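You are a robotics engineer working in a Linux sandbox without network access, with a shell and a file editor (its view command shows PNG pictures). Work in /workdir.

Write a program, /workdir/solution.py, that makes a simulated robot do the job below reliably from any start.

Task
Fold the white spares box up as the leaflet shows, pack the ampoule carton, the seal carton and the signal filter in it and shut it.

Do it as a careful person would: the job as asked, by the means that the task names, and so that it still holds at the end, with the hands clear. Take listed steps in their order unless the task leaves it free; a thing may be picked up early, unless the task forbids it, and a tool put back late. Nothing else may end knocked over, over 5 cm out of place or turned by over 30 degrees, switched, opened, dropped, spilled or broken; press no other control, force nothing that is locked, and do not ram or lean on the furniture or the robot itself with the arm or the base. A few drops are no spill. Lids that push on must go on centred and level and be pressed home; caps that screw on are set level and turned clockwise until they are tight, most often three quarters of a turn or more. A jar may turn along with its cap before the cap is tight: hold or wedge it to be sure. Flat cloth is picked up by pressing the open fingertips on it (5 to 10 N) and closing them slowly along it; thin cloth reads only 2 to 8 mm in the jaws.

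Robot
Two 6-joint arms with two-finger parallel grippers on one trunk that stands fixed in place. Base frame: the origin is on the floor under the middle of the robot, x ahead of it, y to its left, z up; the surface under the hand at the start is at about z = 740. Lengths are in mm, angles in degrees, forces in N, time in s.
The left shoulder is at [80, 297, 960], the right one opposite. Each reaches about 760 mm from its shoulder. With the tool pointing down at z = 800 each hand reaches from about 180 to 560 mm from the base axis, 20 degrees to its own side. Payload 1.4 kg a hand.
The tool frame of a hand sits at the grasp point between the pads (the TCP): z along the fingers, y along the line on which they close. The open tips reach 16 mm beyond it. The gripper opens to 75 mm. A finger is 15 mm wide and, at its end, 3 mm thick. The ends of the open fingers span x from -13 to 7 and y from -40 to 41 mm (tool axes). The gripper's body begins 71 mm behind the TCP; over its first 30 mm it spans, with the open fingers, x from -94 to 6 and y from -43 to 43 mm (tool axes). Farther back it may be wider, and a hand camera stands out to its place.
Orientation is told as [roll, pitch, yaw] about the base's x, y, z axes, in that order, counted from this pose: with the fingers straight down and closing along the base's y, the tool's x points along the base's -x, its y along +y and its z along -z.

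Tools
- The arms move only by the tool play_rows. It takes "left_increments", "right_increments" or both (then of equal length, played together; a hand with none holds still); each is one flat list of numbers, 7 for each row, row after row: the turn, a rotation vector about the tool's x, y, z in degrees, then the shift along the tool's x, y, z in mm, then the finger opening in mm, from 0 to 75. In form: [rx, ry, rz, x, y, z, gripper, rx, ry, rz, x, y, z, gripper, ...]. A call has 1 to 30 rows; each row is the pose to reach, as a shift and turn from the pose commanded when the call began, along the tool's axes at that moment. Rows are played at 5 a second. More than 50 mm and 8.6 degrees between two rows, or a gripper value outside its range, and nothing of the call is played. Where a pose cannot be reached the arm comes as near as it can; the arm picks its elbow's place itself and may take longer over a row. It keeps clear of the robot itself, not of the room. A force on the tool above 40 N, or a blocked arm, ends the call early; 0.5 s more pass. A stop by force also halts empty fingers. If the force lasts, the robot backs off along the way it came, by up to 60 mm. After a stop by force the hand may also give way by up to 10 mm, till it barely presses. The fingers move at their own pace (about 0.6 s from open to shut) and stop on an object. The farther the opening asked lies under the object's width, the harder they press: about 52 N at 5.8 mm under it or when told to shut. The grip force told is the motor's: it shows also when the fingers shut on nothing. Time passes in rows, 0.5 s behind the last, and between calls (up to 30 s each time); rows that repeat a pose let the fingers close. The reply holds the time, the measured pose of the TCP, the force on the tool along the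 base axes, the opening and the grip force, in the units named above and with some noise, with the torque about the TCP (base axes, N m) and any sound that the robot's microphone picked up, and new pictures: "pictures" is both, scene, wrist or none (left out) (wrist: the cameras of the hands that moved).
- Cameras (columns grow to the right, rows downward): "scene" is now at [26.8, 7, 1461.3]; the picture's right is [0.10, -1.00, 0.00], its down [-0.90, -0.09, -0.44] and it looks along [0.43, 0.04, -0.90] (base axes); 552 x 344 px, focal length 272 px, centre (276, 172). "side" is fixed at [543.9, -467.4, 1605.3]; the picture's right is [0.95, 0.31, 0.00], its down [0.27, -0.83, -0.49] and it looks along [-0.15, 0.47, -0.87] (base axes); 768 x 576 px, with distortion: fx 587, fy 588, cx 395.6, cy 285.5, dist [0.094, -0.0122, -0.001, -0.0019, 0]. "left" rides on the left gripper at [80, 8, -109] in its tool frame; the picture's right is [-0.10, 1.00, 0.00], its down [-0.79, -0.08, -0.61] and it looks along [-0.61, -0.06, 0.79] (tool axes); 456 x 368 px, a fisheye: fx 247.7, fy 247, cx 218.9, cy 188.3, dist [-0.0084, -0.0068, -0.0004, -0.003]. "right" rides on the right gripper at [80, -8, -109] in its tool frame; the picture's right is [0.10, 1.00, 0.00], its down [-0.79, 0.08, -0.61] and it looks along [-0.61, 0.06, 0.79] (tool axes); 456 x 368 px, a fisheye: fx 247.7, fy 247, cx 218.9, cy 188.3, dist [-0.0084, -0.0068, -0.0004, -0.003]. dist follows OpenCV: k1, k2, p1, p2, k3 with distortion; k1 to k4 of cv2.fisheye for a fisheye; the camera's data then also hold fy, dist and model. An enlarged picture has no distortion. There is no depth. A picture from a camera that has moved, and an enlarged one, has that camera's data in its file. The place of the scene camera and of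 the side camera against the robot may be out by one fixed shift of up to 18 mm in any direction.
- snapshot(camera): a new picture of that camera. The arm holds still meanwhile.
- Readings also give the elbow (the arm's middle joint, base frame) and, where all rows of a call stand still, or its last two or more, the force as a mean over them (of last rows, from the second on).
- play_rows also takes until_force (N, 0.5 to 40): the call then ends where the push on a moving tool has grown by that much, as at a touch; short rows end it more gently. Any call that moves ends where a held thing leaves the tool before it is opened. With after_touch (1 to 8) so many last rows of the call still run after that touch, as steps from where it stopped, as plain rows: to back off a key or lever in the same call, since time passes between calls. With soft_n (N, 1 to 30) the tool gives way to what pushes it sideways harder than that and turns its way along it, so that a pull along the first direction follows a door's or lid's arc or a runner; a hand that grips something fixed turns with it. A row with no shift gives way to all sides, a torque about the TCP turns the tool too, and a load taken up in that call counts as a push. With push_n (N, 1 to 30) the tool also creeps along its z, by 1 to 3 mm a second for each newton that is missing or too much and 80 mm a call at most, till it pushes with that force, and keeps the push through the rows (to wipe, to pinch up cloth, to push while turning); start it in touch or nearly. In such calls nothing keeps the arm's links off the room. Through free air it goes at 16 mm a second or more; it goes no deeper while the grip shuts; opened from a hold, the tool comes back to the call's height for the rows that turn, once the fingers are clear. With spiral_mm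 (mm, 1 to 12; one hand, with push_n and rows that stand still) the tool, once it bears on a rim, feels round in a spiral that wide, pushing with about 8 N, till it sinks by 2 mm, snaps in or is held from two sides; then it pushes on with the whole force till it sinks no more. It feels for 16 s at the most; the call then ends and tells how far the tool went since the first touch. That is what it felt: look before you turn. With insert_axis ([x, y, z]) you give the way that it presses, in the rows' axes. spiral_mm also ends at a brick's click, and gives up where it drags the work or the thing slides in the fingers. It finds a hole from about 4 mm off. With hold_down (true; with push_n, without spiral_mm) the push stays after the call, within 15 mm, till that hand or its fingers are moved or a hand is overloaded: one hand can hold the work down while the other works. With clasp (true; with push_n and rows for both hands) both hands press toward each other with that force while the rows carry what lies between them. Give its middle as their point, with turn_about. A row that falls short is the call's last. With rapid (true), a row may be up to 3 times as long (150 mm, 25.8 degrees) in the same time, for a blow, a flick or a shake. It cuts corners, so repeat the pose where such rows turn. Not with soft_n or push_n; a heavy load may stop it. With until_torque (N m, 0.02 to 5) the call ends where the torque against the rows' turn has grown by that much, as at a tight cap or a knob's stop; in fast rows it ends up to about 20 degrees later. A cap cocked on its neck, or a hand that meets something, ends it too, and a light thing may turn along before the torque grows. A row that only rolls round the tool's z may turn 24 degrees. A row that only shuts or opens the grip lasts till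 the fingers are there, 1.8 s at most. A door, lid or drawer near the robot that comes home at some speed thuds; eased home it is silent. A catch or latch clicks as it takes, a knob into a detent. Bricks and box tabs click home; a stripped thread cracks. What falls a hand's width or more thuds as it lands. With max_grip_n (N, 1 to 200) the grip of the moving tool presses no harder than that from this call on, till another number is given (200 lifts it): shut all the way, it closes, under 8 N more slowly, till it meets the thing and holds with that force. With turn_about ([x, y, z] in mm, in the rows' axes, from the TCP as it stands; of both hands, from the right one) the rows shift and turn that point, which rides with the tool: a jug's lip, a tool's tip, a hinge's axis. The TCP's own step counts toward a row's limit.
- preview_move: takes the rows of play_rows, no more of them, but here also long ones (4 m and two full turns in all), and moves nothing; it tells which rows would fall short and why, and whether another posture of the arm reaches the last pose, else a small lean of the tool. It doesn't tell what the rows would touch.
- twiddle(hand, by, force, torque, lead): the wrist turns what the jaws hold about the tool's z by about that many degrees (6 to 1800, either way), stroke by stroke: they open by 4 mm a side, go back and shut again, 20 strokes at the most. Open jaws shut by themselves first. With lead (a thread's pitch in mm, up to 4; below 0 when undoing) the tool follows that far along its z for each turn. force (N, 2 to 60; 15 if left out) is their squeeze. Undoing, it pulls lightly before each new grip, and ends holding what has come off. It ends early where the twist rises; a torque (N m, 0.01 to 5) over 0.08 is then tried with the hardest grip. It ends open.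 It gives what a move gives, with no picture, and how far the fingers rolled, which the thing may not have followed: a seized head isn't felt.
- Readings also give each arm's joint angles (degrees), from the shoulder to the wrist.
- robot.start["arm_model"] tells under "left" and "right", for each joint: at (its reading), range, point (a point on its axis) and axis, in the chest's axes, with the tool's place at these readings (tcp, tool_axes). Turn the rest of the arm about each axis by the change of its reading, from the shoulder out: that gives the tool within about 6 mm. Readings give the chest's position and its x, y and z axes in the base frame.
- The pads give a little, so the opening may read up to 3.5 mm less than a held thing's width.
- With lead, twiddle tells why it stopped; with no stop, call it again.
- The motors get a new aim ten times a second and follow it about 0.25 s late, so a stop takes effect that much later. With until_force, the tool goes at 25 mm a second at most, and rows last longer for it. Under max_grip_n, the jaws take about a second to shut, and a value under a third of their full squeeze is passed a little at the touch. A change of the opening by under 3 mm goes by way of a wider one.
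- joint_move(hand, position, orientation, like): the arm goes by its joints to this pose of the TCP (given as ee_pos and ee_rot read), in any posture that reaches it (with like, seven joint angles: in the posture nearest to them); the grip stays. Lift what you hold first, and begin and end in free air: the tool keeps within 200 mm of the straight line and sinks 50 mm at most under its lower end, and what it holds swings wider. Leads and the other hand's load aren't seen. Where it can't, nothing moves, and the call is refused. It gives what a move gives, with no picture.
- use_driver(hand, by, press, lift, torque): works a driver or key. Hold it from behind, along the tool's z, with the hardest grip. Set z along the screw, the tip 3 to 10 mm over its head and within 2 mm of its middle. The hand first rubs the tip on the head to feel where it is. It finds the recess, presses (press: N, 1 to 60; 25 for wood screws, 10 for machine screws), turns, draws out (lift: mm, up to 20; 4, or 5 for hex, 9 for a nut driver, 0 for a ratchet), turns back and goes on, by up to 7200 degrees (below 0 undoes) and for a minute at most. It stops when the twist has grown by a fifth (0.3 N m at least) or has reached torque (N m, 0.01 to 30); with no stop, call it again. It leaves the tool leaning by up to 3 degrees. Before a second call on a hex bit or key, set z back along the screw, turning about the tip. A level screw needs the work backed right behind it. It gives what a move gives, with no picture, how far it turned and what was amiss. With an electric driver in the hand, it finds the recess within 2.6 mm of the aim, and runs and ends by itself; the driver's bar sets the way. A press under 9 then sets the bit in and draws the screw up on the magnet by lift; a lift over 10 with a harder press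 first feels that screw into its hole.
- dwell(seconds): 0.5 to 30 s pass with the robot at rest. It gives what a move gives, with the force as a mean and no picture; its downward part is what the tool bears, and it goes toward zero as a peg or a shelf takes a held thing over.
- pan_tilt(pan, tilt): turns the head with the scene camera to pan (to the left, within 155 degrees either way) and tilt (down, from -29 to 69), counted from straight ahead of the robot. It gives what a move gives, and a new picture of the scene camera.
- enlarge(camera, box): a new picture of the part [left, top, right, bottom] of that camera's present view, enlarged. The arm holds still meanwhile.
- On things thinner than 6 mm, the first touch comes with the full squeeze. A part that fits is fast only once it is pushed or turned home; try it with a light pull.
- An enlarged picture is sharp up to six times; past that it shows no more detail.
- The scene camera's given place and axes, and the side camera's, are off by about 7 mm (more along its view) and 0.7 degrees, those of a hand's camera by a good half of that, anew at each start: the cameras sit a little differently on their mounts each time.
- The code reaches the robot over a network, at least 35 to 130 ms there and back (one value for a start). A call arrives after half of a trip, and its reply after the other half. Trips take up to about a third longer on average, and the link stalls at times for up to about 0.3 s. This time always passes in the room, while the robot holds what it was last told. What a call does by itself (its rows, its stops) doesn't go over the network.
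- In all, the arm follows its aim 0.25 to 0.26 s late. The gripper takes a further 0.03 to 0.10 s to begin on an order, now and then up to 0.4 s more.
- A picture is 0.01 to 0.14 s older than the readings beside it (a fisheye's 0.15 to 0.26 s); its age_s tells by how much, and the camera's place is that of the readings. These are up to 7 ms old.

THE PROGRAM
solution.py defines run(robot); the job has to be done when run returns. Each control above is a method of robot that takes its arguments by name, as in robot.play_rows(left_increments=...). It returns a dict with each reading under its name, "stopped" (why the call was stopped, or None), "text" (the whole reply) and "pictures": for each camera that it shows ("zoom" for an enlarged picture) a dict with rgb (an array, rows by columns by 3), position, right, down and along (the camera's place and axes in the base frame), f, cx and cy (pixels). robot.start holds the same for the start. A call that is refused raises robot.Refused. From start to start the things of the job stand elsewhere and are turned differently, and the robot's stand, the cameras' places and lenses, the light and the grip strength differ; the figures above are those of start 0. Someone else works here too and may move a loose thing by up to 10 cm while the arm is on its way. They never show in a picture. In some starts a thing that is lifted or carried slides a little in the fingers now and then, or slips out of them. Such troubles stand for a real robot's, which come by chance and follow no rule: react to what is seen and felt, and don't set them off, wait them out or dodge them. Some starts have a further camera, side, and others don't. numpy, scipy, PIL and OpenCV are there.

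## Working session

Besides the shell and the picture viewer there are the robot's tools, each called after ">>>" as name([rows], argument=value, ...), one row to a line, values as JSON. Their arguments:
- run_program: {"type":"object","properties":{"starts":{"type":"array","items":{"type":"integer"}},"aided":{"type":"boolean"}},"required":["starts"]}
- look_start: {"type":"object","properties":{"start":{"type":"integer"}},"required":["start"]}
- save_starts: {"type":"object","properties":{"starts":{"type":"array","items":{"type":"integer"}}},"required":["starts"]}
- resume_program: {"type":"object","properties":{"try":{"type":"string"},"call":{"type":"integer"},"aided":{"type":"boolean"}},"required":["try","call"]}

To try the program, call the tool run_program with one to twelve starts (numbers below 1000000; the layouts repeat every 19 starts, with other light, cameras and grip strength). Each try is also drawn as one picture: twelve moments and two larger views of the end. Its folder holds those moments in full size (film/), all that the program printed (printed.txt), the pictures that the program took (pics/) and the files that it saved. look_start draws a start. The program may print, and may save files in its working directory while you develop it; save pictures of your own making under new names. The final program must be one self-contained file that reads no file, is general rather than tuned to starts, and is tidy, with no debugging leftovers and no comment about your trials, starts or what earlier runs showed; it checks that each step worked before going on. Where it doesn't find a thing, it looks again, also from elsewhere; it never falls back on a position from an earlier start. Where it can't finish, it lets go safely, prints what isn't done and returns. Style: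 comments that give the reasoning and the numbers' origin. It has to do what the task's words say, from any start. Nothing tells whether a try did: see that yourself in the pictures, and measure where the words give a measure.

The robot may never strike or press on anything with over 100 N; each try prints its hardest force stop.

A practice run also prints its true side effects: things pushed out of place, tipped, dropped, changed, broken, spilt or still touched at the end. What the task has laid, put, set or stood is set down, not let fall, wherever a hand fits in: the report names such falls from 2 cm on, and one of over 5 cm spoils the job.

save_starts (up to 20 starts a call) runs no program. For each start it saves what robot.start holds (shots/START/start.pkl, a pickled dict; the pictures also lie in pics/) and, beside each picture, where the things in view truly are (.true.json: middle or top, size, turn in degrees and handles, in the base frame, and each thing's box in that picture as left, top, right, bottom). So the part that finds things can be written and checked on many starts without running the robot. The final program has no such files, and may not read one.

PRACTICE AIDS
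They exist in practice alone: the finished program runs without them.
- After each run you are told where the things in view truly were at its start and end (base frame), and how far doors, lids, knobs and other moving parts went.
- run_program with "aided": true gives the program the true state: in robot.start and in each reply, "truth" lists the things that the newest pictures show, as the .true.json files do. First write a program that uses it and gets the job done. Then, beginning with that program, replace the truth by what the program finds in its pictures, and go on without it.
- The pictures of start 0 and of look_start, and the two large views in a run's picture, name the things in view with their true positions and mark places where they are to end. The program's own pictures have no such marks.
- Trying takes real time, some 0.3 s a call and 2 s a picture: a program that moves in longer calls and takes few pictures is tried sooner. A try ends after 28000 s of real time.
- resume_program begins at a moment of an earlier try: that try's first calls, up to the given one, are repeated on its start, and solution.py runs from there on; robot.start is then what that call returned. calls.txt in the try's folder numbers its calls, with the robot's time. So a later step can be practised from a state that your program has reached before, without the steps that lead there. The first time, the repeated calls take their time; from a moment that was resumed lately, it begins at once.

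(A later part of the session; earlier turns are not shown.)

```bash
cd /workdir && cat src/job.py && sed -n 155,269p src/see.py && sed -n 160,190p src/arm.py
```

```text
# ---------------------------------------------------------------- seeing where things are
# Wrist roll (toward the other arm), lean to the side, lean ahead, height: wide turns make each joint's zero show.
SURVEY_POSES = [(0, 0, 0, 170), (-35, -22, 12, 110), (-70, 15, -15, 90), (-105, -20, 0, 130), (-135, 18, 15, 80),
                (-90, 25, 18, 60), (-60, -28, -12, 60), (-20, 26, -10, 110), (20, -25, 0, 70), (55, 20, 14, 90),
                (70, -15, -15, 120), (10, 0, 18, 50)]


class Sight:
    """What the robot knows of the box and what is around it, and how it looks."""

    def __init__(self, robot):
        self.rig = Rig(robot)
        self.box = self.around = self.scene = None
        self.scene_error = np.zeros(3), np.eye(3)
        self.items, self.fallen = {}, set()
        self.wary = 0       # more room (mm) that the hands ask for after a step has gone wrong

    # -- room for the hands
    def room(self, arm, pose):
        """By how much (mm) a pose is within the arm's reach and clear of the platform and the leaflet."""
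        q, spare = arm.joints(pose)
        slack = np.minimum(q - arm.limits[:, 0], arm.limits[:, 1] - q).min()
        p, R = arm.chain(q)[:2]
        points = p + HAND @ R.T
        platform = np.maximum(points[:, 0] - PLATFORM[-1, 0], points[:, 2] - PLATFORM[-1, 2]).min()
        foot = np.linalg.norm(points[:, :2] - arm.points[0, :2], axis=1).min() - 70
        tips = np.array([[0, side * (pose.gap / 2 + 3), 16] for side in (-1, 1)])
        leaflet = self.around.off_leaflet(pose.p + np.r_[HAND, tips] @ pose.R.T)
        room = min(spare - 10, 3 * slack, platform - 6, foot, leaflet)      # a degree of a joint is worth about 3 mm
        if pose.push[2] < 0:    # there must be table under a push, and the wrist counts as blocked from 3 N m on
            room = min(room, self.around.on_table(pose.p + pose.R @ pose.at), 20 * (3 - abs(arm.torques(q, pose.push, pose.at)[0][3])))
        return room

    def top_between(self, a, b, but=None):
        """The height that a fingertip must keep between two places. Beyond 65 mm aside only the hand's body can strike."""
        if self.box is None:
            return TABLE + 50
        points = np.vstack([self.box.edges()] + [item.outline() for name, item in self.items.items() if name != but])
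        way, offset = (b - a)[:2], (points - a)[:, :2]
        aside = np.linalg.norm(offset - np.clip(offset @ way / (way @ way + 1), 0, 1)[:, None] * way, axis=1)
        return max(TABLE, (points[:, 2] - np.interp(aside, [65, 75, 130, 140], [0, 55, 55, 300])).max())

    def fly(self, arm, pose):
        """An empty hand, over everything, to a pose in free air."""
        self.rig.travel(arm, pose, max(self.top_between(arm.goal.p, pose.p) + 50, TABLE + 100))

    def park(self, *arms):
        for arm in arms or self.rig.arms:
            if not arm.in_step or np.linalg.norm(arm.goal.p - arm.park().p) > 1:
                self.fly(arm, arm.park())

    def withdraw(self, arm, back=8):
        """After a stop: open, draw back along the fingers, stand the hand upright and lift it."""
        arm.trim = np.zeros(3)
        drawn = Pose(arm.p - back * arm.R[:, 2], arm.R, min(75, arm.gap + 40))
        upright = Pose(drawn.p + 20 * UP, tool_axes(-UP, arm.R[:, 0]), drawn.gap)
        self.rig.go(arm, Pose(arm.p, arm.R, drawn.gap), drawn, upright, max_grip_n=200)
        self.rig.travel(arm, arm.goal.raised(50), 0)

    def stand_clear(self):
        """From wherever the hands are: let go and park them. One may be in the other's way, so each has two tries."""
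        for arm in self.rig.arms * 2:
            if arm.p[2] < TABLE + 140 or not arm.in_step:
                with suppress(Trouble):
                    self.withdraw(arm, np.interp(-arm.R[2, 2], [cos(45), cos(20)], [130, 8]))
        for arm in self.rig.arms * 2:
            with suppress(Trouble):
                self.park(arm)

    def watch(self, arm, point):
        """Stand a hand aside, with its camera looking at a point where the other hand is to work."""
        R = tool_axes([0.25, -arm.side, -0.6], UP)
        poses = [Pose(np.array([x, point[1] + arm.side * aside, TABLE + 170]), R, 75) for aside in (340, 300) for x in (300, 340)]
        pose = next((pose for pose in poses if self.room(arm, pose) > 5), arm.park())
        if np.linalg.norm(pose.p - arm.goal.p) > 30:
            self.fly(arm, pose)

    # -- the first look round
    def scene_view(self, point=None, width=0):
        """A picture of the scene camera, or one enlarged to this width (mm) around a point."""
        if point is None:
            view = View(self.rig.call('snapshot', camera='scene')['pictures']['scene'], (2, 0.15))
        else:
            middle, half = self.scene.project(point), np.array([0.5, 0.33]) * width * self.scene.f / np.linalg.norm(point - self.scene.p)
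            size = self.scene.rgb.shape[1::-1]
            corners = np.r_[middle - half, middle + half].clip(0, size * 2).astype(int).tolist()
            view = View(self.rig.call('enlarge', camera='scene', box=corners)['pictures']['zoom'], (2, 0.15))
        view.p, view.R = view.p + self.scene_error[0], self.scene_error[1] @ view.R
        return self.rig.covered(view, 3)

    def survey(self):
        """Find the blank, the table and the leaflet. The blank, whose size is known, sets the scene camera right."""
        self.park()
        for pan, tilt in ((0, 62), (0, 55), (12, 60), (-12, 60)):
            self.rig.call('pan_tilt', pan=pan, tilt=tilt)
            self.scene = view = self.scene_view()
            p, R, view.doubt = view.p, view.R, (12, 0.7)
            box = find_blank(view)
            if box is not None:
                with suppress(Trouble):
                    self.around, self.box = Surroundings(view, box), box
                    self.scene_error = view.p - p, view.R @ R.T
                    log('survey', box.o, box.yaw, 'leaflet', self.around.foot, 'edge', self.around.table[:, 0, 0].min(), T())  # DEV
                    return
        raise Trouble('the blank and the leaflet were not found')

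    def sighting(self, arm, roll, aside, ahead, height, spread):
        """Where the hand's camera truly is in one pose, by a picture of the flat blank. None if that cannot be told."""
        outline = self.box.edges()[EDGE_BEYOND < 0][::3]
        R = rv([arm.side * aside, ahead, 0]) @ rv([0, 0, arm.side * roll]) @ DOWN
        choices = [Pose(np.array([x, arm.side * y, TABLE + height]), R, 0) for x in (270, 310, 350, 390) for y in range(-120, 301, 60)]

        def in_view(pose):
            p, axes = arm.camera(pose.p, pose.R, arm.error)
            d = (outline - p) @ axes
            return np.sum((abs(d[:, 0]) < 0.9 * d[:, 2]) & (abs(d[:, 1] + 0.15 * d[:, 2]) < 0.6 * d[:, 2]))

        pose = next((pose for pose in sorted(choices, key=in_view, reverse=True) if self.room(arm, pose) > 15), None)
        if pose is None:
            return None
        self.rig.travel(arm, pose, TABLE + 60)
        self.rig.rest()
        view = self.rig.hand_view(arm, (25, 4), margin=10)
        with suppress(ValueError):      # no edge in view
            aim(view, self.box, spread)
            information, _ = fit([view], self.box, reaches=(20, 14, 10, 6, 4, 3, 2, 2))
            shown, due = support(view, self.box, reach=0.5)
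            if due > 80 and shown > 0.7 * due:      # where the blank juts out over the pale floor, its edges do not show
                return arm.q, arm.weight, view.p, view.R, information

    def calibrate(self, arm):
        """Learn an arm's errors. That holds only if the blank lay still meanwhile."""
        for _ in range(3):
            sightings, arm.error = [], np.zeros(len(UNKNOWN))
            for pose in SURVEY_POSES:
                sighting = self.sighting(arm, *pose, spread=6 if len(sightings) > 3 else 13)
                if sighting is not None:
                    sightings.append(sighting)
                    misses = arm.calibrate(sightings)
            log('cal', arm.name, len(sightings), misses, 't%.0f' % Count.clock, T())  # DEV
            self.park(arm)
            before = self.box
            self.search({})
            if self.box.distance(before) < 6 and len(sightings) >= 7:
                return
        raise Trouble('the %s arm could not be calibrated' % arm.name)

    # -- keeping track of the box
    def match(self, views, loose):
        """Fit the box to these views. It may have slid by 3 cm under the hands."""
        keep(self, views, loose)  # DEV
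        box = likeliest(views, self.box, loose, 32, 6)
        folds = {name: 2 for name in NAMES[1:] if abs(box.angle[name]) > 3} | dict.fromkeys(loose, 6)
        _, error = fit(views, box, place=(4, 1.5), tilt=(0.8, 0.2), folds=folds, reaches=(7, 5, 3, 2, 2))
        seen(box, views, error)  # DEV
        counts = [np.sum([support(view, box, only, 1) for view in views], 0) for only in (None, ~moving_with(loose))]
        if not any(due > 50 and shown > 0.5 * due for shown, due in counts):
            raise Trouble('the box is not where it was thought to be')
        self.box = box

    def look(self, arm, loose={}):
        """Bring the box's place and creases up to date, for the sake of one hand."""
        rig = self.rig
        rig.rest()
        # What error this arm has left is put on the box, so that it cancels when the hand reaches for it.
        self.match([rig.hand_view(arm, (0.3, 0.1)), rig.hand_view(rig.other(arm), (3, 0.5)), self.scene_view(self.box(0, 50, 30), 620)], loose)

    def search(self, loose):
        """Find the box anew: someone may have moved it by 10 cm. First with the arms out of the way, then with their cameras too."""
        before = self.box
        for helpers in ([], self.rig.arms):
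            self.box = before
            for arm in helpers:
                self.watch(arm, before(0, 50, 0))
                self.rig.rest()
            whole, aside = self.scene_view(), [self.rig.hand_view(arm, (3, 0.5)) for arm in helpers]
            for _ in range(3):
                self.box = likeliest([whole] + aside, self.box, loose, 120, 24)
                with suppress(Trouble):
                    close = self.scene_view(self.box(0, 50, 30), 700)
                    close.doubt = (0, 0)
                    return self.match([close] + aside, loose)
        raise Trouble('the box was not found')

    # -- finding the items
    def note(self, view, name):
        """An item as a view shows it, or None."""
        item = find_item(view, name, self.around, self.items, name in self.fallen)
        if item is not None:
            self.items[name] = item
            noted(item)  # DEV
        return item

    def spot(self, arm, name):
        self.rig.rest()
        return self.note(self.rig.hand_view(arm, (0, 0)), name)

    def locate(self, name):
        """Find an item: where it was, where the scene picture has its colour, then with each hand from several places."""
        def by_scene(places):
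            return any(self.note(self.scene_view(p, 260), name) for p in places)

        def by_hand(arm, places):
            for x, y in places:
                p = np.array([x, arm.side * y, TABLE + 190.0])
                with suppress(Trouble):
                    self.fly(arm, arm.eased(Pose(p, DOWN, 75).raised(max(0, self.top_between(p, p) + 50 - p[2]))))
                    if self.spot(arm, name):
                        return True
            self.stand_clear()

        self.stand_clear()
        known, corner = [self.items.pop(name).p] if name in self.items else [], [(250, 520)]        # which a parked hand hides
        if not (by_scene(known) or any(by_hand(self.rig.arms[int(y < 0)], [(np.clip(x - 40, 230, 380), abs(y))]) for x, y, _ in known)
                or by_scene(item_guesses(self.scene_view(), name, self.around))
                or any(by_hand(arm, places) for places in (corner, [(230, 430), (350, 360), (230, 230), (350, 180), (230, 40)]) for arm in self.rig.arms)):
            raise Trouble('the %s was not found' % name)
        return self.items[name]
    found = peak.any(1) & view.shows(pixel + offset[:, None] * n)
    slope = np.column_stack([np.sum((view.project(P + 0.1 * e) - pixel) * n, 1) / 0.1 for e in np.eye(3)])
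    folding = np.einsum('nji,ji->nj', np.cross(P[:, None] - frames[2], slope[:, None]), frames[3]) * CARRIES[panel]
    return (offset[found], -np.c_[slope, np.radians(np.cross(P - view.p, slope))][found],
            np.c_[slope, np.radians(np.cross(P - box.o, slope)), np.radians(folding)][found])


def fit(views, box, place=(0, 0), tilt=(0, 0), folds={}, reaches=(6, 4, 3, 2, 2)):
    """Move the cameras, the box and its creases till the model's edges lie on the pictures'.

    The arguments tell how far each may be out (mm, degrees); 0 holds it. Views and box are changed in place.
    Returns the information matrix of the first camera's pose, and the standard error of each crease.
    """
    sigma = np.r_[np.repeat([view.doubt for view in views], 3), place[0], place[0], tilt[0], tilt[1], tilt[1], place[1],
                  [folds.get(name, 0) for name in NAMES]]
    free = sigma > 0
    prior = np.diag(sigma[free] ** -2.0)
    moved = np.zeros(len(sigma))
    for reach in reaches:
        offset, of_camera, of_box = zip(*(edge_rows(view, box, reach) for view in views))
        offset, J = np.concatenate(offset), np.c_[block_diag(*of_camera), np.concatenate(of_box)]
        step = np.zeros(len(sigma))
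        for scale in (reach, reach / 2, max(reach / 4, 0.5), max(reach / 6, 0.5)):
            # Neighbouring points share their errors, so each counts as one good to only a pixel and a half.
            weight = 1 / (1 + ((offset - J @ step) / scale) ** 2) ** 2 / 1.5 ** 2
            H = J.T @ (J * weight[:, None])
            step[free] = np.linalg.solve(H[np.ix_(free, free)] + prior, (J.T @ (weight * offset))[free] - prior @ moved[free])
        moved += step
        *cameras, whole, turns = np.split(step, 6 * np.arange(1, len(views) + 2))
        for view, change in zip(views, cameras):
            view.p, view.R = view.p + change[:3], rv(change[3:]) @ view.R
        box.o, box.R = box.o + whole[:3], rv(whole[3:]) @ box.R
        for name, turn in zip(NAMES, turns):
            box.angle[name] += turn
    error = np.zeros(len(sigma))
    error[free] = np.sqrt(np.diag(np.linalg.inv(H[np.ix_(free, free)] + prior)))
    return H[:6, :6], dict(zip(NAMES, error[-len(NAMES):]))


WAYS = np.column_stack([cos(np.arange(16) * 22.5), sin(np.arange(16) * 22.5)])


def evidence(view, reach):
    """For each of 16 ways to the dark, and each pixel: 1 on a clear edge across that way, a half at reach pixels from it."""
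    def shifted(image, by):
        return cv2.warpAffine(image, np.c_[np.eye(2), -by], image.shape[::-1], borderMode=cv2.BORDER_REPLICATE)

    levels = [sum(shifted(view.level, k * n[::-1] * [-1, 1]) for k in (-2, 0, 2)) / 3 for n in WAYS]
    falls = np.array([shifted(level, -n) - shifted(level, n) for level, n in zip(levels, WAYS)])
    edges = np.clip(falls / STEP - 0.5, 0, 1) * (falls / np.maximum(falls.max(0), 1e-6)) ** 4 * (view.hidden == 0)
    edges[:, [0, -1]] = edges[:, :, [0, -1]] = 0
    offsets = np.linspace(-1.3, 1.3, 2 * int(min(reach, 5) * 1.3) + 3)
    maps = np.array([np.max([(1 - s * s / 2) * shifted(edge, np.round(s * reach * n)) for s in offsets], 0) for edge, n in zip(edges, WAYS)])
    maps[:, [0, -1]] = maps[:, :, [0, -1]] = 0
    return maps


def agreement(maps, pixel, n):
    """For each set of edge points, how many of them lie near an edge of the picture that runs their way."""
    x, y = np.moveaxis((pixel + 0.5).clip(0, np.subtract(maps.shape[:0:-1], 1)).astype(int), -1, 0)
    return maps[(n @ WAYS.T).argmax(1), y, x].sum(1)


def grid(*spans):
    """All combinations of steps from -limit to limit, for each (limit, step)."""
    return np.stack(np.meshgrid(*[step * np.arange(-round(limit / step), round(limit / step) + 1) for limit, step in spans]), -1).reshape(-1, len(spans))


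def aim(view, box, spread):
    """Turn the camera, by up to spread degrees, to where the most edges agree: the start for fit."""
    _, P, _, n, _ = visible_edges(view, box)
    turns = view.R @ Rot.from_rotvec(grid((spread, 0.8), (spread, 0.8), (spread, 2)), degrees=True).as_matrix()
    view.R = turns[agreement(evidence(view, 3), view.project(view.p + (P[::2] - view.p) @ turns @ view.R.T), n[::2]).argmax()]


def likeliest(views, box, loose, distance, turn):
    """The box, moved and turned on the table and folded at its loose creases so that the most edges agree: the start for fit.

    `loose` tells the range of each crease whose angle is not known, and the step if it is not 3 degrees.
    """
    step = max(2.5, distance / 20)
    moves = grid((distance, step), (distance, step), (turn, max(1.25, turn / 8)))
    maps = [evidence(view, max(2, (0.8 * step + 0.7 * view.doubt[0]) * view.f[0] / np.linalg.norm(view.p - box.o))) for view in views]

    def scores(trial, panels, moves):
        total, turns = np.zeros(len(moves)), Rot.from_rotvec(moves[:, 2:] * UP, degrees=True).as_matrix().transpose(0, 2, 1)
        for view, edges in zip(views, maps):
            _, P, _, n, _ = visible_edges(view, trial, panels)
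            stride = 1 + len(P) * len(moves) // 1000000       # that many take half a second
            if len(P):      # an edge that should show and does not counts against the trial
                moved = box.o + (P[::stride] - box.o) @ turns + moves[:, None] * [1, 1, 0]
                total += stride * agreement(edges, view.project(moved), n[::stride]) - 0.45 * len(P)
        return total

    total = scores(box, ~moving_with(loose), moves) - 8 * np.linalg.norm(moves / [distance, distance, turn], axis=1)
    # A panel that stands can look like a flat one of a box that lies elsewhere, so each angle is tried at many places.
    best = np.argsort(-total)[:40 if 'back' in loose else 250]
    moves, total, choices, found = moves[best], total[best], [], box.copy()
    # One crease after the other, but a wall together with what hangs on it: the wall alone shows too few edges.
    walls = [names for names in (['back', 'lid'], ['front', 'top', 'inner']) if set(names) <= set(loose)]
    groups = walls + [[name] for name in loose if name not in sum(walls, [])]
    spans = {name: np.arange(low, high + 1.0, *step or [3]) for name, (low, high, *step) in loose.items()}
    for k, names in enumerate(groups):
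        angles = [dict(zip(names, values)) for values in product(*[spans[name] for name in names])]
        panels = moving_with(names) & ~moving_with(sum(groups[k + 1:], []))
        # Where the pictures tell nothing, a crease stays as it was.
        table = np.array([scores(found.copy(**trial), panels, moves) - 0.04 * sum(abs(trial[name] - box.angle[name]) for name in names)
                          for trial in angles])
        total += table.max(0)
        choices.append([angles[k] for k in table.argmax(0)])
        found.angle.update(choices[-1][total.argmax()])
    found = box.moved(*moves[total.argmax()])
    for choice in choices:
        found.angle.update(choice[total.argmax()])
    return found
        self.load += self.chain(self.q)[3] @ reply[key + 'ft_torque']
        self.p, self.R = self.truly(self.q, self.load, self.weight, self.error)

    def point(self, at):
        return self.p + np.asarray(at, float) @ self.R.T

    def calibrate(self, sightings):
        """Fit the arm's errors to where its camera truly was: (joints, weight, place, axes, information) each."""
        # The model is good to about half a millimetre and 0.15 degrees, however good a picture is.
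        floor = np.diag([0.5] * 3 + [0.15] * 3) ** 2
        scales = [np.linalg.cholesky(np.linalg.inv(np.linalg.inv(s[4] + 1e-3 * np.eye(6)) / 4 + floor)).T for s in sightings]

        def misses(error):
            out = [error / UNKNOWN]
            for (q, weight, p, R, _), scale in zip(sightings, scales):
                p1, R1 = self.camera(*self.truly(q, 0, weight, error), error)
                out.append(scale @ np.r_[p - p1, to_rv(R @ R1.T)])
            return np.concatenate(out)

        result = least_squares(misses, self.error, loss='soft_l1', f_scale=2, x_scale=UNKNOWN, ftol=1e-3)
        self.error = result.x
        self.p, self.R = self.truly(self.q, self.load, self.weight, self.error)
        self.goal = Pose(self.p, self.R, self.goal.gap)
        return np.sqrt(np.mean(result.fun[len(UNKNOWN):].reshape(-1, 6) ** 2, 1))

    def park(self):
        """Beside the table's near corner, out of the scene camera's view of it."""
        return Pose(np.array([250.0, 520 * self.side, 930]), DOWN, self.goal.gap)


class Rig:
```

```bash
cd /workdir && cat src/dev.py && grep -n "fit(" src/*.py && for f in src/*.py; do awk 'length>140{print FILENAME": "FNR": "length}' $f; done
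```

```text
# ---------------------------------------------------------------- DEV
import pickle, base64
np.set_printoptions(precision=1, suppress=True, linewidth=220)
def log(*a):
    with open('log.txt', 'a') as f: print(*a, file=f)
LONG = {'side-':'left side','side+':'right side','front ear-':'left front ear','front ear+':'right front ear','back ear-':'left back ear','back ear+':'right back ear','front':'front wall','top':'wall top','inner':'inner wall','back':'back wall','lid':'lid','wing-':'left lid wing','wing+':'right lid wing','flap':'lid flap'}
SHORT = {k: k.replace('front ear','fe').replace('back ear','be').replace('side','s').replace('wing','w').replace('front','fw').replace('inner','iw').replace('back','bw').replace('flap','fl') for k in LONG}
class Count:
    misses = []; last = {}; clock = 0; truth = {}; pics = 0
    def __init__(s, robot, n=0): s._r = robot; s.n = n
    def __getattr__(s, k):
        f = getattr(s._r, k)
        if k in ('start', 'Refused'): return f
        def call(**kw):
            s.n += 1; r = f(**kw); Count.clock = r.get('clock', Count.clock)
            Count.truth = {t['name'].replace('white spares box ', ''): t for t in r.get('truth') or []} or Count.truth
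            for l in r['text'].split('\n'):
                if l and not l.startswith(('clock', 'left_', 'right_', 'chest', 'head', 'stops so far', 'left joints', 'right joints', 'taken', 'waited')) and 'of its own' not in l: log('    >', k, l[:200])
            return r
        return call
def T(names=None):
    t = Count.truth; b = t.get('white spares box')
    return ' '.join('%s=%.0f' % (SHORT[k], t[v]['now']) for k, v in LONG.items() if v in t and (k in names if names else abs(t[v]['now']) >= 1)) + (' | %d %d %d y%d t%d' % (*b['centre'], b['yaw'], b['tilt']) if b else '')
def state(job, tag, arm, astride, name):
    log(name, tag, 't%.0f' % Count.clock, np.array(astride.measured(arm)), 'N %.0f Fe %.0f' % (arm.force[2], arm.force @ astride.inward), 'g', arm.gap, arm.grip, 'lag %.0f' % np.linalg.norm(arm.sent[0] - arm.told[0]), T([name]).split(' y')[0][:-4])
def hand(job, tag, arm, at=TIP):
    log(tag, arm.name[0], 't%.0f' % Count.clock, job.box.local(arm.point(at)), 'F', arm.force @ job.box.R, 'g', arm.gap, arm.grip, T())
def draw(view, box, S=2):
    im = view.rgb[..., ::-1].copy(); im[view.hidden > 0] = im[view.hidden > 0] // 2 + np.uint8([40, 0, 0])
    im = cv2.resize(im, None, fx=S, fy=S, interpolation=cv2.INTER_CUBIC)
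    _, _, px, n, _ = visible_edges(view, box)
    if len(px):
        ok = steps(view, px, n, 1)[1].max(1) > STEP
        for p, o in zip(px, ok): cv2.circle(im, tuple(np.round(((p + .5) * S - .5) * 16).astype(int).tolist()), 16, (0, 200, 0) if o else (0, 0, 255), -1, cv2.LINE_AA, 4)
    return im
def noted(item):
    t = Count.truth.get(item.name); log('  item', item.name, item.p[:2], item.yaw, 't%.0f' % Count.clock, t and ('TRUE', t['centre'], t['yaw'], t['tilt']))
def keep(job, views, loose):
    with open('views.pkl', 'ab') as f:
        pickle.dump((Count.pics + 1, job.rig.robot.n, [{**{k: x for k, x in v.__dict__.items() if k not in ('level', 'rgb', 'hidden')}, 'hidden': cv2.imencode('.png', v.hidden)[1]} for v in views], job.box.__dict__, dict(loose), {k: Count.truth[v]['now'] for k, v in LONG.items() if v in Count.truth}, Count.truth.get('white spares box')), f)
def seen(b, views, error):
    Count.pics += 1
    ims = [draw(v, b) for v in views]; ims = [cv2.resize(i, (i.shape[1] * 600 // i.shape[0], 600), interpolation=cv2.INTER_AREA) for i in ims]
    cv2.imwrite('fit%03d.jpg' % Count.pics, np.hstack(ims))
    log('  look%d' % Count.pics, *['%d/%d' % support(v, b, reach=1) for v in views], b.o - [0, 0, TABLE], 'y%.1f' % b.yaw, ' '.join('%s=%.0f' % (SHORT[k], a) + ('?' if error[k] > 2 else '') for k, a in b.angle.items() if abs(a) >= 1), '  TRUE', T())
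def zoom(job, P, w=110, cam='scene'):
    c = job.rig.robot.snapshot(camera=cam)['pictures'][cam]; v = View(c); (u, r), w = v.project(np.array(P, float)), 2 * w * c['f'] / np.linalg.norm(P - v.p)
    job.rig.robot.enlarge(camera=cam, box=[int(u - w), int(r - w * .62), int(u + w), int(r + w * .62)]); job.rig.call('dwell', seconds=.5)
def plain(o):
    if isinstance(o, (list, tuple)): return type(o)(plain(x) for x in o)
    if isinstance(o, dict): return {k: plain(x) for k, x in o.items()}
    if type(o).__name__ in globals() and isinstance(globals()[type(o).__name__], type) and hasattr(o, '__dict__'):
        return {'__c': type(o).__name__, **{k: plain(x) for k, x in o.__dict__.items() if k != 'robot' and not isinstance(x, Count)}}
    return o
def unplain(o):
    if isinstance(o, (list, tuple)): return type(o)(unplain(x) for x in o)
    if isinstance(o, dict):
        d = {k: unplain(x) for k, x in o.items() if k != '__c'}
        if '__c' not in o: return d
        x = object.__new__(globals()[o['__c']]); x.__dict__.update(d); return x
    return o
def mark(job, name):
    with open('mark_%s.pkl' % name, 'wb') as f: pickle.dump(dict(n=job.rig.robot.n, t=Count.clock, job=plain(job)), f)
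    log('MARK', name, job.rig.robot.n, Count.clock)
STAGES = 'prepare raise_sides turn_ears_in roll_front crease_lid raise_back pack shut'.split()
def run(robot):
    import traceback
    robot = Count(robot); skip = None
    if RESUME:
        skip, d = min([(r[0], pickle.loads(base64.b64decode(r[1]))) for r in RESUME], key=lambda r: abs(r[1]['t'] - robot.start['clock']))
        robot.n = d['n']; job = unplain(d['job']); job.rig.robot = robot; job.wary = 0; job.fallen = set()
        if abs(robot.start['clock'] - d.get('t', robot.start['clock'])) > 1.5:
            for a in job.rig.arms: a.read(robot.start); a.sent, a.in_step, a.goal = a.told, False, Pose(a.p, a.R, a.gap)
    else: job = Job(robot)
    try:
        for f in STAGES:
            if skip and f != skip: continue
            if not skip: mark(job, f)
            skip = None
            getattr(job, f)()
            if f in LAST.split(','): break
        mark(job, 'end')
    except Exception as e:
        log(traceback.format_exc()[-900:]); print('FAILED', f, repr(e)[:100])
    with suppress(Trouble): job.stand_clear()
    if job.box: job.scene_view(job.box(0, 0, 30), 420)
    log('END', 't%.0f' % Count.clock, T())
    if QUIET:
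        job.rig.call('pan_tilt', pan=150, tilt=-29)
        for a in job.rig.arms: job.rig.travel(a, Pose(np.array([120, a.side * 640., 1000]), tool_axes([0, a.side, -.1], UP), 75), 0)
src/find.py:61:        fit([view], box, place=(30, 5), reaches=(6, 5, 4, 3, 2, 2))
src/job.py:128:            information, _ = fit([view], self.box, reaches=(20, 14, 10, 6, 4, 3, 2, 2))
src/job.py:156:        _, error = fit(views, box, place=(4, 1.5), tilt=(0.8, 0.2), folds=folds, reaches=(7, 5, 3, 2, 2))
src/see.py:162:def fit(views, box, place=(0, 0), tilt=(0, 0), folds={}, reaches=(6, 4, 3, 2, 2)):
src/arm.py: 150: 142
src/arm.py: 152: 143
src/arm.py: 223: 143
src/arm.py: 249: 141
src/dev.py: 8: 324
src/dev.py: 9: 205
src/dev.py: 20: 206
src/dev.py: 25: 221
src/dev.py: 27: 248
src/dev.py: 36: 170
src/dev.py: 39: 155
src/dev.py: 42: 342
src/dev.py: 45: 142
src/dev.py: 47: 249
src/dev.py: 49: 157
src/find.py: 88: 145
src/find.py: 171: 155
src/find.py: 184: 153
src/find.py: 192: 145
src/fold.py: 84: 145
src/fold.py: 86: 146
src/fold.py: 111: 141
src/fold.py: 172: 147
src/job.py: 168: 143
src/job.py: 218: 155
src/move.py: 86: 192
src/move.py: 175: 163
src/move.py: 180: 150
src/move.py: 181: 144
src/move.py: 275: 143
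src/move.py: 277: 146
src/move.py: 280: 142
src/see.py: 207: 141
src/see.py: 220: 153
src/steps.py: 58: 142
src/steps.py: 76: 150
src/steps.py: 115: 145
src/steps.py: 135: 147
src/steps.py: 158: 152
src/steps.py: 271: 142
src/steps.py: 273: 147
src/steps.py: 347: 150
src/steps.py: 354: 141
src/steps.py: 358: 160
src/steps.py: 409: 145
```

```bash
cd /workdir && cat src/kin.py src/box.py && sed -n 1,154p src/see.py
```

```text
"""Fold the white spares box, pack it and shut it.

The blank's shape is known, so it serves to calibrate the scene camera and both arms. From then on a model of the box
is fitted to the pictures before and after each step, and a step is repeated till the model shows that it has worked.
The arms are soft: a push is made by aiming as far beyond the touch as the joints will yield.

Card springs back by about half, so each crease is folded well past the angle at which it is to rest. The order is the
leaflet's, except that the lid's wings and flap are creased before the back wall is raised, while the table backs the lid.
Lengths are in mm, angles in degrees, forces in N.
"""
import re
from contextlib import suppress
from dataclasses import dataclass, field, replace
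from functools import partial
from itertools import product

import cv2
import numpy as np
from scipy.linalg import block_diag
from scipy.optimize import least_squares
from scipy.spatial.transform import Rotation as Rot

UP = np.array([0.0, 0.0, 1.0])
DOWN = np.diag([-1.0, 1.0, -1.0])        # the tool's axes with the fingers down and no yaw


class Trouble(Exception):
    """A step did not work."""


def rv(v):
    """The rotation matrix of a rotation vector in degrees."""
    return Rot.from_rotvec(np.array(v, float), degrees=True).as_matrix()


def to_rv(R):
    return Rot.from_matrix(R).as_rotvec(degrees=True)


def unit(v):
    v = np.asarray(v, float)
    return v / np.linalg.norm(v)


def sin(degrees):
    return np.sin(np.radians(degrees))


def cos(degrees):
    return np.cos(np.radians(degrees))


def cross(a, b):
    """np.cross for rows of three, without its overhead."""
    return a[..., [1, 2, 0]] * b[..., [2, 0, 1]] - a[..., [2, 0, 1]] * b[..., [1, 2, 0]]


def apart(a, b):
    """How far two sets of points lie apart, seen from above; below 0 where their hulls overlap."""
    ways = np.arange(0, 360, 5)
    normals = np.array([cos(ways), sin(ways)])
    return ((b[:, :2] @ normals).min(0) - (a[:, :2] @ normals).max(0)).max()


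def tool_axes(z, x):
    """The tool's axes from the way the fingers point and, roughly, the side that the hand camera is on."""
    z = unit(z)
    x = unit(x - z * np.dot(x, z))
    return np.column_stack([x, np.cross(z, x), z])


# ---------------------------------------------------------------- the box
# The blank in its own frame: u across, v from the front wall to the lid, w up from the card's middle plane.
# The outline was measured on rectified pictures of the flat blank.
TABLE, CARD = 740.0, 3.0


def both_halves(half):
    return half + [(-u, v) for u, v in half[::-1]]


def mirrored(points, su):
    return [(su * u, v) for u, v in points]


# name: (parent, a point of the crease, the way from the crease into the panel, outline)
PANELS = {
    'base': (None, (0, 0), (0, 1), both_halves([(101.5, -81.5), (101.5, -78), (101.5, 78), (101.5, 81.5)])),
    'front': ('base', (0, -81.5), (0, -1), both_halves([(101.5, -81.5), (103, -87), (103, -129.5), (99.5, -129.5)])),
    'top': ('front', (0, -129.5), (0, -1), both_halves([(99.5, -129.5), (99.5, -136.5)])),
    'inner': ('top', (0, -136.5), (0, -1), both_halves([(99.5, -136.5), (96, -180.2), (72.5, -180.2), (71, -183.2),
                                                         (39, -183.2), (37.5, -180.2)])),
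    'back': ('base', (0, 81.5), (0, 1), both_halves([(101.5, 81.5), (101.5, 129.5), (97.2, 129.5)])),
    'lid': ('back', (0, 129.5), (0, 1), both_halves([(97.2, 129.5), (97.2, 135.3), (97.2, 275.6), (97.2, 282.7), (92, 282.7)])),
    'flap': ('lid', (0, 282.7), (0, 1), both_halves([(92, 282.7), (80, 322.3)])),
}
for su, tag in ((-1, '-'), (1, '+')):
    PANELS['side' + tag] = ('base', (su * 101.5, 0), (su, 0), mirrored(
        [(101.5, -78), (104.5, -78), (148, -78), (149.5, -78), (149.5, 78), (148, 78), (104.5, 78), (101.5, 78)], su))
    PANELS['front ear' + tag] = ('side' + tag, (su * 126, -78), (0, -1), mirrored(
        [(104.5, -78), (104.5, -136.4), (137.5, -136.4), (148, -116), (148, -78)], su))
    PANELS['back ear' + tag] = ('side' + tag, (su * 126, 78), (0, 1), mirrored(
        [(104.5, 78), (104.5, 132.7), (137.5, 132.7), (148, 113), (148, 78)], su))
    PANELS['wing' + tag] = ('lid', (su * 97.2, 205), (su, 0), mirrored(
        [(97.2, 135.3), (104.5, 136.7), (113, 142.2), (121, 150.7), (129, 162.9), (137.2, 179), (137.2, 260), (97.2, 275.6)], su))
SLOTS = [mirrored([(36.2, -76.7), (73.8, -76.7), (73.8, -71.9), (36.2, -71.9)], su) for su in (-1, 1)]
NAMES = list(PANELS)


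def inside(outline, uv):
    """Which of the points lie within the outline (crossing number)."""
    a = np.array(outline, float)
    b = np.roll(a, -1, 0)
    u, v = uv[:, :1], uv[:, 1:2]
    with np.errstate(divide='ignore', invalid='ignore'):
        crossing = ((a[:, 1] > v) != (b[:, 1] > v)) & (u < a[:, 0] + (v - a[:, 1]) * (b[:, 0] - a[:, 0]) / (b[:, 1] - a[:, 1]))
    return crossing.sum(1) % 2 == 1


def edge_samples(step=4.0):
    """Points along all edges: panel, place, outward normal, and the panel beyond it (-1 at a cut edge)."""
    rows = []
    for i, (parent, _, _, outline) in enumerate(PANELS.values()):
        for loop, sign in [(outline, 1)] + [(slot, -1) for slot in SLOTS if parent is None]:
            a = np.array(loop, float)
            b = np.roll(a, -1, 0)
            sign *= np.sign(np.sum(a[:, 0] * b[:, 1] - a[:, 1] * b[:, 0]))
            for p, q in zip(a, b):
                n = int(np.linalg.norm(q - p) / step)
                if n == 0:
                    continue
                out = sign * unit([q[1] - p[1], p[0] - q[0]])
                beyond = [j for j, other in enumerate(PANELS.values())
                          if j != i and inside(other[3], ((p + q) / 2 + 0.2 * out)[None])[0]]
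                if not beyond or NAMES[beyond[0]] == parent:        # a crease is listed once, with its child panel
                    rows += [(i, *(p + (q - p) * (k + 0.5) / n), 0, *out, 0, beyond[0] if beyond else -1) for k in range(n)]
    rows = np.array(rows)
    return rows[:, 0].astype(int), rows[:, 1:4], rows[:, 4:7], rows[:, 7].astype(int)


EDGE_PANEL, EDGE_POINT, EDGE_OUT, EDGE_BEYOND = edge_samples()
# CARRIES[i, j]: panel i moves when crease j is folded.
CARRIES = np.eye(len(NAMES), dtype=bool)
for i, name in enumerate(NAMES[1:], 1):
    CARRIES[i] |= CARRIES[NAMES.index(PANELS[name][0])]


def moving_with(names):
    """Which panels move when one of these creases is folded."""
    return CARRIES[:, [NAMES.index(name) for name in names]].any(1)


class Box:
    """Where the box is and how far each crease is folded. Called with (u, v, height), it gives that point."""

    def __init__(self, x, y, yaw, angles=None):
        self.o = np.array([x, y, TABLE], float)
        self.R = rv([0, 0, yaw])
        self.angle = dict(angles or dict.fromkeys(NAMES, 0.0))

    def __call__(self, u, v, h):
        return self.o + self.R @ np.array([u, v, h], float)

    @property
    def yaw(self):
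        return np.degrees(np.arctan2(self.R[1, 0], self.R[0, 0]))

    @property
    def flip(self):
        """1 where u points away from the robot and the lid is on its left, -1 the other way round."""
        return 1 if self.R[0, 0] > 0 else -1

    def moved(self, dx, dy, turn):
        return Box(self.o[0] + dx, self.o[1] + dy, self.yaw + turn, self.angle)

    def local(self, p):
        return (p - self.o) @ self.R

    def copy(self, **angles):
        other = Box(0, 0, 0, {**self.angle, **angles})
        other.o, other.R = self.o.copy(), self.R.copy()
        return other

    def frames(self):
        """For each panel the turn and shift that take the flat blank to the room, and its crease's point and axis."""
        out = []
        for name, (parent, at, way, _) in PANELS.items():
            at, axis = np.array([*at, 0.0]), np.array([way[1], -way[0], 0.0])
            R, t = (self.R, self(0, 0, CARD / 2)) if parent is None else out[NAMES.index(parent)][:2]
            fold = rv(axis * self.angle[name])
            out.append((R @ fold, t + R @ (at - fold @ at), t + R @ at, R @ axis))
        return [np.array(column) for column in zip(*out)]

    def footing(self):
        """The corners of the part that hands press on, and that needs the table under it."""
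        return np.array([self(u, v, 0) for u in (-100, 100) for v in (-130, 200)])

    def distance(self, other):
        """How far the box would have to move to lie like another."""
        return np.linalg.norm(self.footing() - other.footing(), axis=1).max()

    def edges(self):
        """Points along all edges and creases."""
        R, t, _, _ = self.frames()
        return np.einsum('nij,nj->ni', R[EDGE_PANEL], EDGE_POINT) + t[EDGE_PANEL]

    def point(self, name, u, v, w=0.0):
        R, t, _, _ = self.frames()
        return R[NAMES.index(name)] @ [u, v, w] + t[NAMES.index(name)]


# ---------------------------------------------------------------- cameras and the fit of the box to a picture
class View:
    """A picture with its camera. The pose may be replaced by a better one."""

    def __init__(self, picture, doubt=(0, 0)):
        self.doubt = doubt                                                # how far the pose may be out: mm, degrees
        self.rgb = np.asarray(picture['rgb'])
        self.p = np.array(picture['position'], float)
        self.R = Rot.from_matrix(np.column_stack([picture[k] for k in ('right', 'down', 'along')])).as_matrix()
        self.f = np.array([picture['f'], picture.get('fy', picture['f'])], float)
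        self.c = np.array([picture['cx'], picture['cy']]) - 0.5          # to indices of pixel centres
        self.fisheye = picture['dist'] if picture.get('model') == 'fisheye' else None
        # White card against brown table and brown flutes shows best in blue; the logarithm takes the light's level out.
        blue = self.rgb[..., 2].astype(np.float32)
        self.level = np.log(blue + 0.1 * np.percentile(blue, 90) + 1).astype(np.float32)
        self.hidden = np.zeros(blue.shape, np.uint8)
        if self.fisheye is not None:                                      # the lens is black beyond 56 degrees
            rows, columns = np.indices(blue.shape)
            self.hidden[np.hypot(columns - self.c[0], rows - self.c[1]) > 0.96 * self.f[0]] = 1

    def project(self, P):
        d = (P - self.p) @ self.R
        if self.fisheye is None:
            return self.c + self.f * d[..., :2] / np.maximum(d[..., 2:], 1e-3)
        r = np.linalg.norm(d[..., :2], axis=-1, keepdims=True) + 1e-9
        t = np.minimum(np.arctan2(r, d[..., 2:]), 1.3)
        return self.c + self.f * d[..., :2] / r * t * (1 + sum(k * t ** (2 * i + 2) for i, k in enumerate(self.fisheye)))

    def ray(self, pixel):
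        xy = (np.asarray(pixel, float) - self.c) / self.f
        if self.fisheye is not None:
            r = t = np.linalg.norm(xy, axis=-1, keepdims=True) + 1e-9
            for _ in range(6):
                t = r / (1 + sum(k * t ** (2 * i + 2) for i, k in enumerate(self.fisheye)))
            xy = xy / r * np.tan(np.minimum(t, 1.4))
        d = np.concatenate([xy, np.ones_like(xy[..., :1])], -1) @ self.R.T
        return d / np.linalg.norm(d, axis=-1, keepdims=True)

    def on_level(self, pixel, z):
        d = self.ray(pixel)
        return self.p + d * (z - self.p[2]) / np.minimum(d[..., 2:], -1e-3)

    def shows(self, pixel, margin=3):
        h, w = self.hidden.shape
        x, y = np.round(pixel).astype(int).T
        within = (x >= margin) & (x < w - margin) & (y >= margin) & (y < h - margin)
        return within & (self.hidden[y.clip(0, h - 1), x.clip(0, w - 1)] == 0)

    def hide(self, points, margin=0):
        """Mark what the convex hull of these points covers."""
        points = points[(points - self.p) @ self.R[:, 2] > 5]
        if len(points) > 2:
            hull = cv2.convexHull(self.project(points).clip(-3000, 3000).astype(np.int32))
            cv2.fillConvexPoly(self.hidden, hull, 1)
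            cv2.polylines(self.hidden, [hull], True, 1, 2 * margin + 1)


def sample(image, pixel):
    pixel = np.asarray(pixel, np.float32)
    flat = pixel.reshape(pixel.shape[0], -1, 2)
    return cv2.remap(image, flat[..., 0], flat[..., 1], cv2.INTER_LINEAR,
                     borderMode=cv2.BORDER_REPLICATE).reshape(pixel.shape[:-1] + image.shape[2:])


def first_panel(frames, eye, P):
    """How far along each line from the eye through P the first panel lies (1 is at P; inf if there is none)."""
    nearest = np.full(len(P), np.inf)
    for R, t, (parent, _, _, outline) in zip(frames[0], frames[1], PANELS.values()):
        e, d = (eye - t) @ R, (P - eye) @ R
        with np.errstate(divide='ignore', invalid='ignore'):
            for w in (-CARD / 2, CARD / 2):
                s = (w - e[2]) / d[:, 2]
                uv = e[:2] + s[:, None] * d[:, :2]
                hit = (s > 0) & (s < nearest) & (uv >= np.min(outline, 0)).all(1) & (uv <= np.max(outline, 0)).all(1)
                if hit.any():
                    hit[hit] = inside(outline, uv[hit])
                    for slot in SLOTS if parent is None else []:
                        hit[hit] = ~inside(slot, uv[hit])
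                    nearest[hit] = s[hit]
    return nearest


def visible_edges(view, box, only=None):
    """Where the picture should step from white to darker: panel, point, direction of the edge and way to the dark."""
    frames = box.frames()
    pick = np.ones(len(EDGE_PANEL), bool) if only is None else only[EDGE_PANEL]
    panel, beyond = EDGE_PANEL[pick], EDGE_BEYOND[pick]
    R = frames[0][panel]
    P = np.einsum('nij,nj->ni', R, EDGE_POINT[pick]) + frames[1][panel]
    out, normal = np.einsum('nij,nj->ni', R, EDGE_OUT[pick]), R[:, :, 2]
    along = np.cross(normal, out)
    to_eye = view.p - P
    distance = np.linalg.norm(to_eye, axis=1)
    across = np.cross(along, to_eye)
    across /= np.linalg.norm(across, axis=1, keepdims=True)
    across *= np.sign(np.sum(across * out, 1) + 1e-9)[:, None]
    face = normal * np.sign(np.sum(normal * to_eye, 1))[:, None] * CARD / 2
    cut = beyond < 0
    # The brown cut face counts once it is most of a pixel wide.
    flutes = cut & (np.sum(out * to_eye, 1) / distance * CARD * view.f[0] / distance > 0.8)
    # A crease is an outline where both its panels lie to one side of the line of sight.
    into_parent = np.einsum('nij,nj->ni', frames[0][beyond], EDGE_OUT[pick])
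    rim = ~cut & (np.sum(into_parent * across, 1) < -0.1)
    near = np.where(cut[:, None], P + face, P + across * CARD / 2)
    seen = first_panel(frames, view.p, near + 0.3 * across) > 1 - 4 / distance
    clear = np.isinf(first_panel(frames, view.p, near + 1.2 * across))
    use = seen & (flutes | (clear & (cut | rim)))
    # The far border of a cut face shows too where white card lies behind it.
    far = P - face
    behind = first_panel(frames, view.p, far + 1.2 * across)
    use_far = seen & flutes & (behind > 1) & np.isfinite(behind)
    panel, P = np.r_[panel[use], panel[use_far]], np.r_[near[use], far[use_far]]
    along, dark = np.r_[along[use], along[use_far]], np.r_[across[use], -across[use_far]]
    pixel = view.project(P)
    tangent = view.project(P + 0.1 * along) - pixel
    n = np.column_stack([-tangent[:, 1], tangent[:, 0]]) / (np.linalg.norm(tangent, axis=1, keepdims=True) + 1e-12)
    n *= np.sign(np.sum((view.project(P + 0.1 * dark) - pixel) * n, 1))[:, None]
    ok = view.shows(pixel) & ((P - view.p) @ view.R[:, 2] > 20)
    return panel[ok], P[ok], pixel[ok], n[ok], frames


def steps(view, pixel, n, reach):
    """The fall in brightness along each normal, every half pixel from -reach to reach, averaged over 5 pixels of edge."""
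    s = np.arange(-reach - 1, reach + 1.1, 0.5)
    line = pixel[:, None] + s[:, None] * n[:, None]
    tangent = np.column_stack([-n[:, 1], n[:, 0]])[:, None]
    level = sum(sample(view.level, line + k * tangent) for k in (-2, 0, 2)) / 3
    return s[2:-2], level[:, :-4] - level[:, 4:]


STEP = 0.13      # least fall of the log brightness, over 2 pixels, that counts as an edge; grain gives about 0.03


def support(view, box, only=None, reach=1.5):
    """How many of the edge points that should show do show, and how many should."""
    _, _, pixel, n, _ = visible_edges(view, box, only)
    if len(pixel) == 0:
        return 0.0, 0
    return float(np.clip(steps(view, pixel, n, reach)[1].max(1) / STEP - 0.5, 0, 1).sum()), len(pixel)


def edge_rows(view, box, reach):
    """For each edge point found: how far (pixels) the picture's edge lies from it, and how that changes with the
    camera's pose, the box's pose and the creases."""
    panel, P, pixel, n, frames = visible_edges(view, box)
    if len(P) == 0:
        return np.zeros(0), np.zeros((0, 6)), np.zeros((0, 6 + len(NAMES)))
    s, fall = steps(view, pixel, n, reach)
    peak = (fall[:, 1:-1] >= fall[:, :-2]) & (fall[:, 1:-1] > fall[:, 2:]) & (fall[:, 1:-1] > STEP)
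    k = np.argmax(peak * np.minimum(fall[:, 1:-1], 0.5) * np.exp(-0.5 * (s[1:-1] / reach) ** 2), 1) + 1
    a, b, c = (fall[np.arange(len(k)), k + j] for j in (-1, 0, 1))
    offset = np.where(peak.any(1), s[k] + 0.25 * (a - c) / np.minimum(a - 2 * b + c, -1e-6), 0)
```

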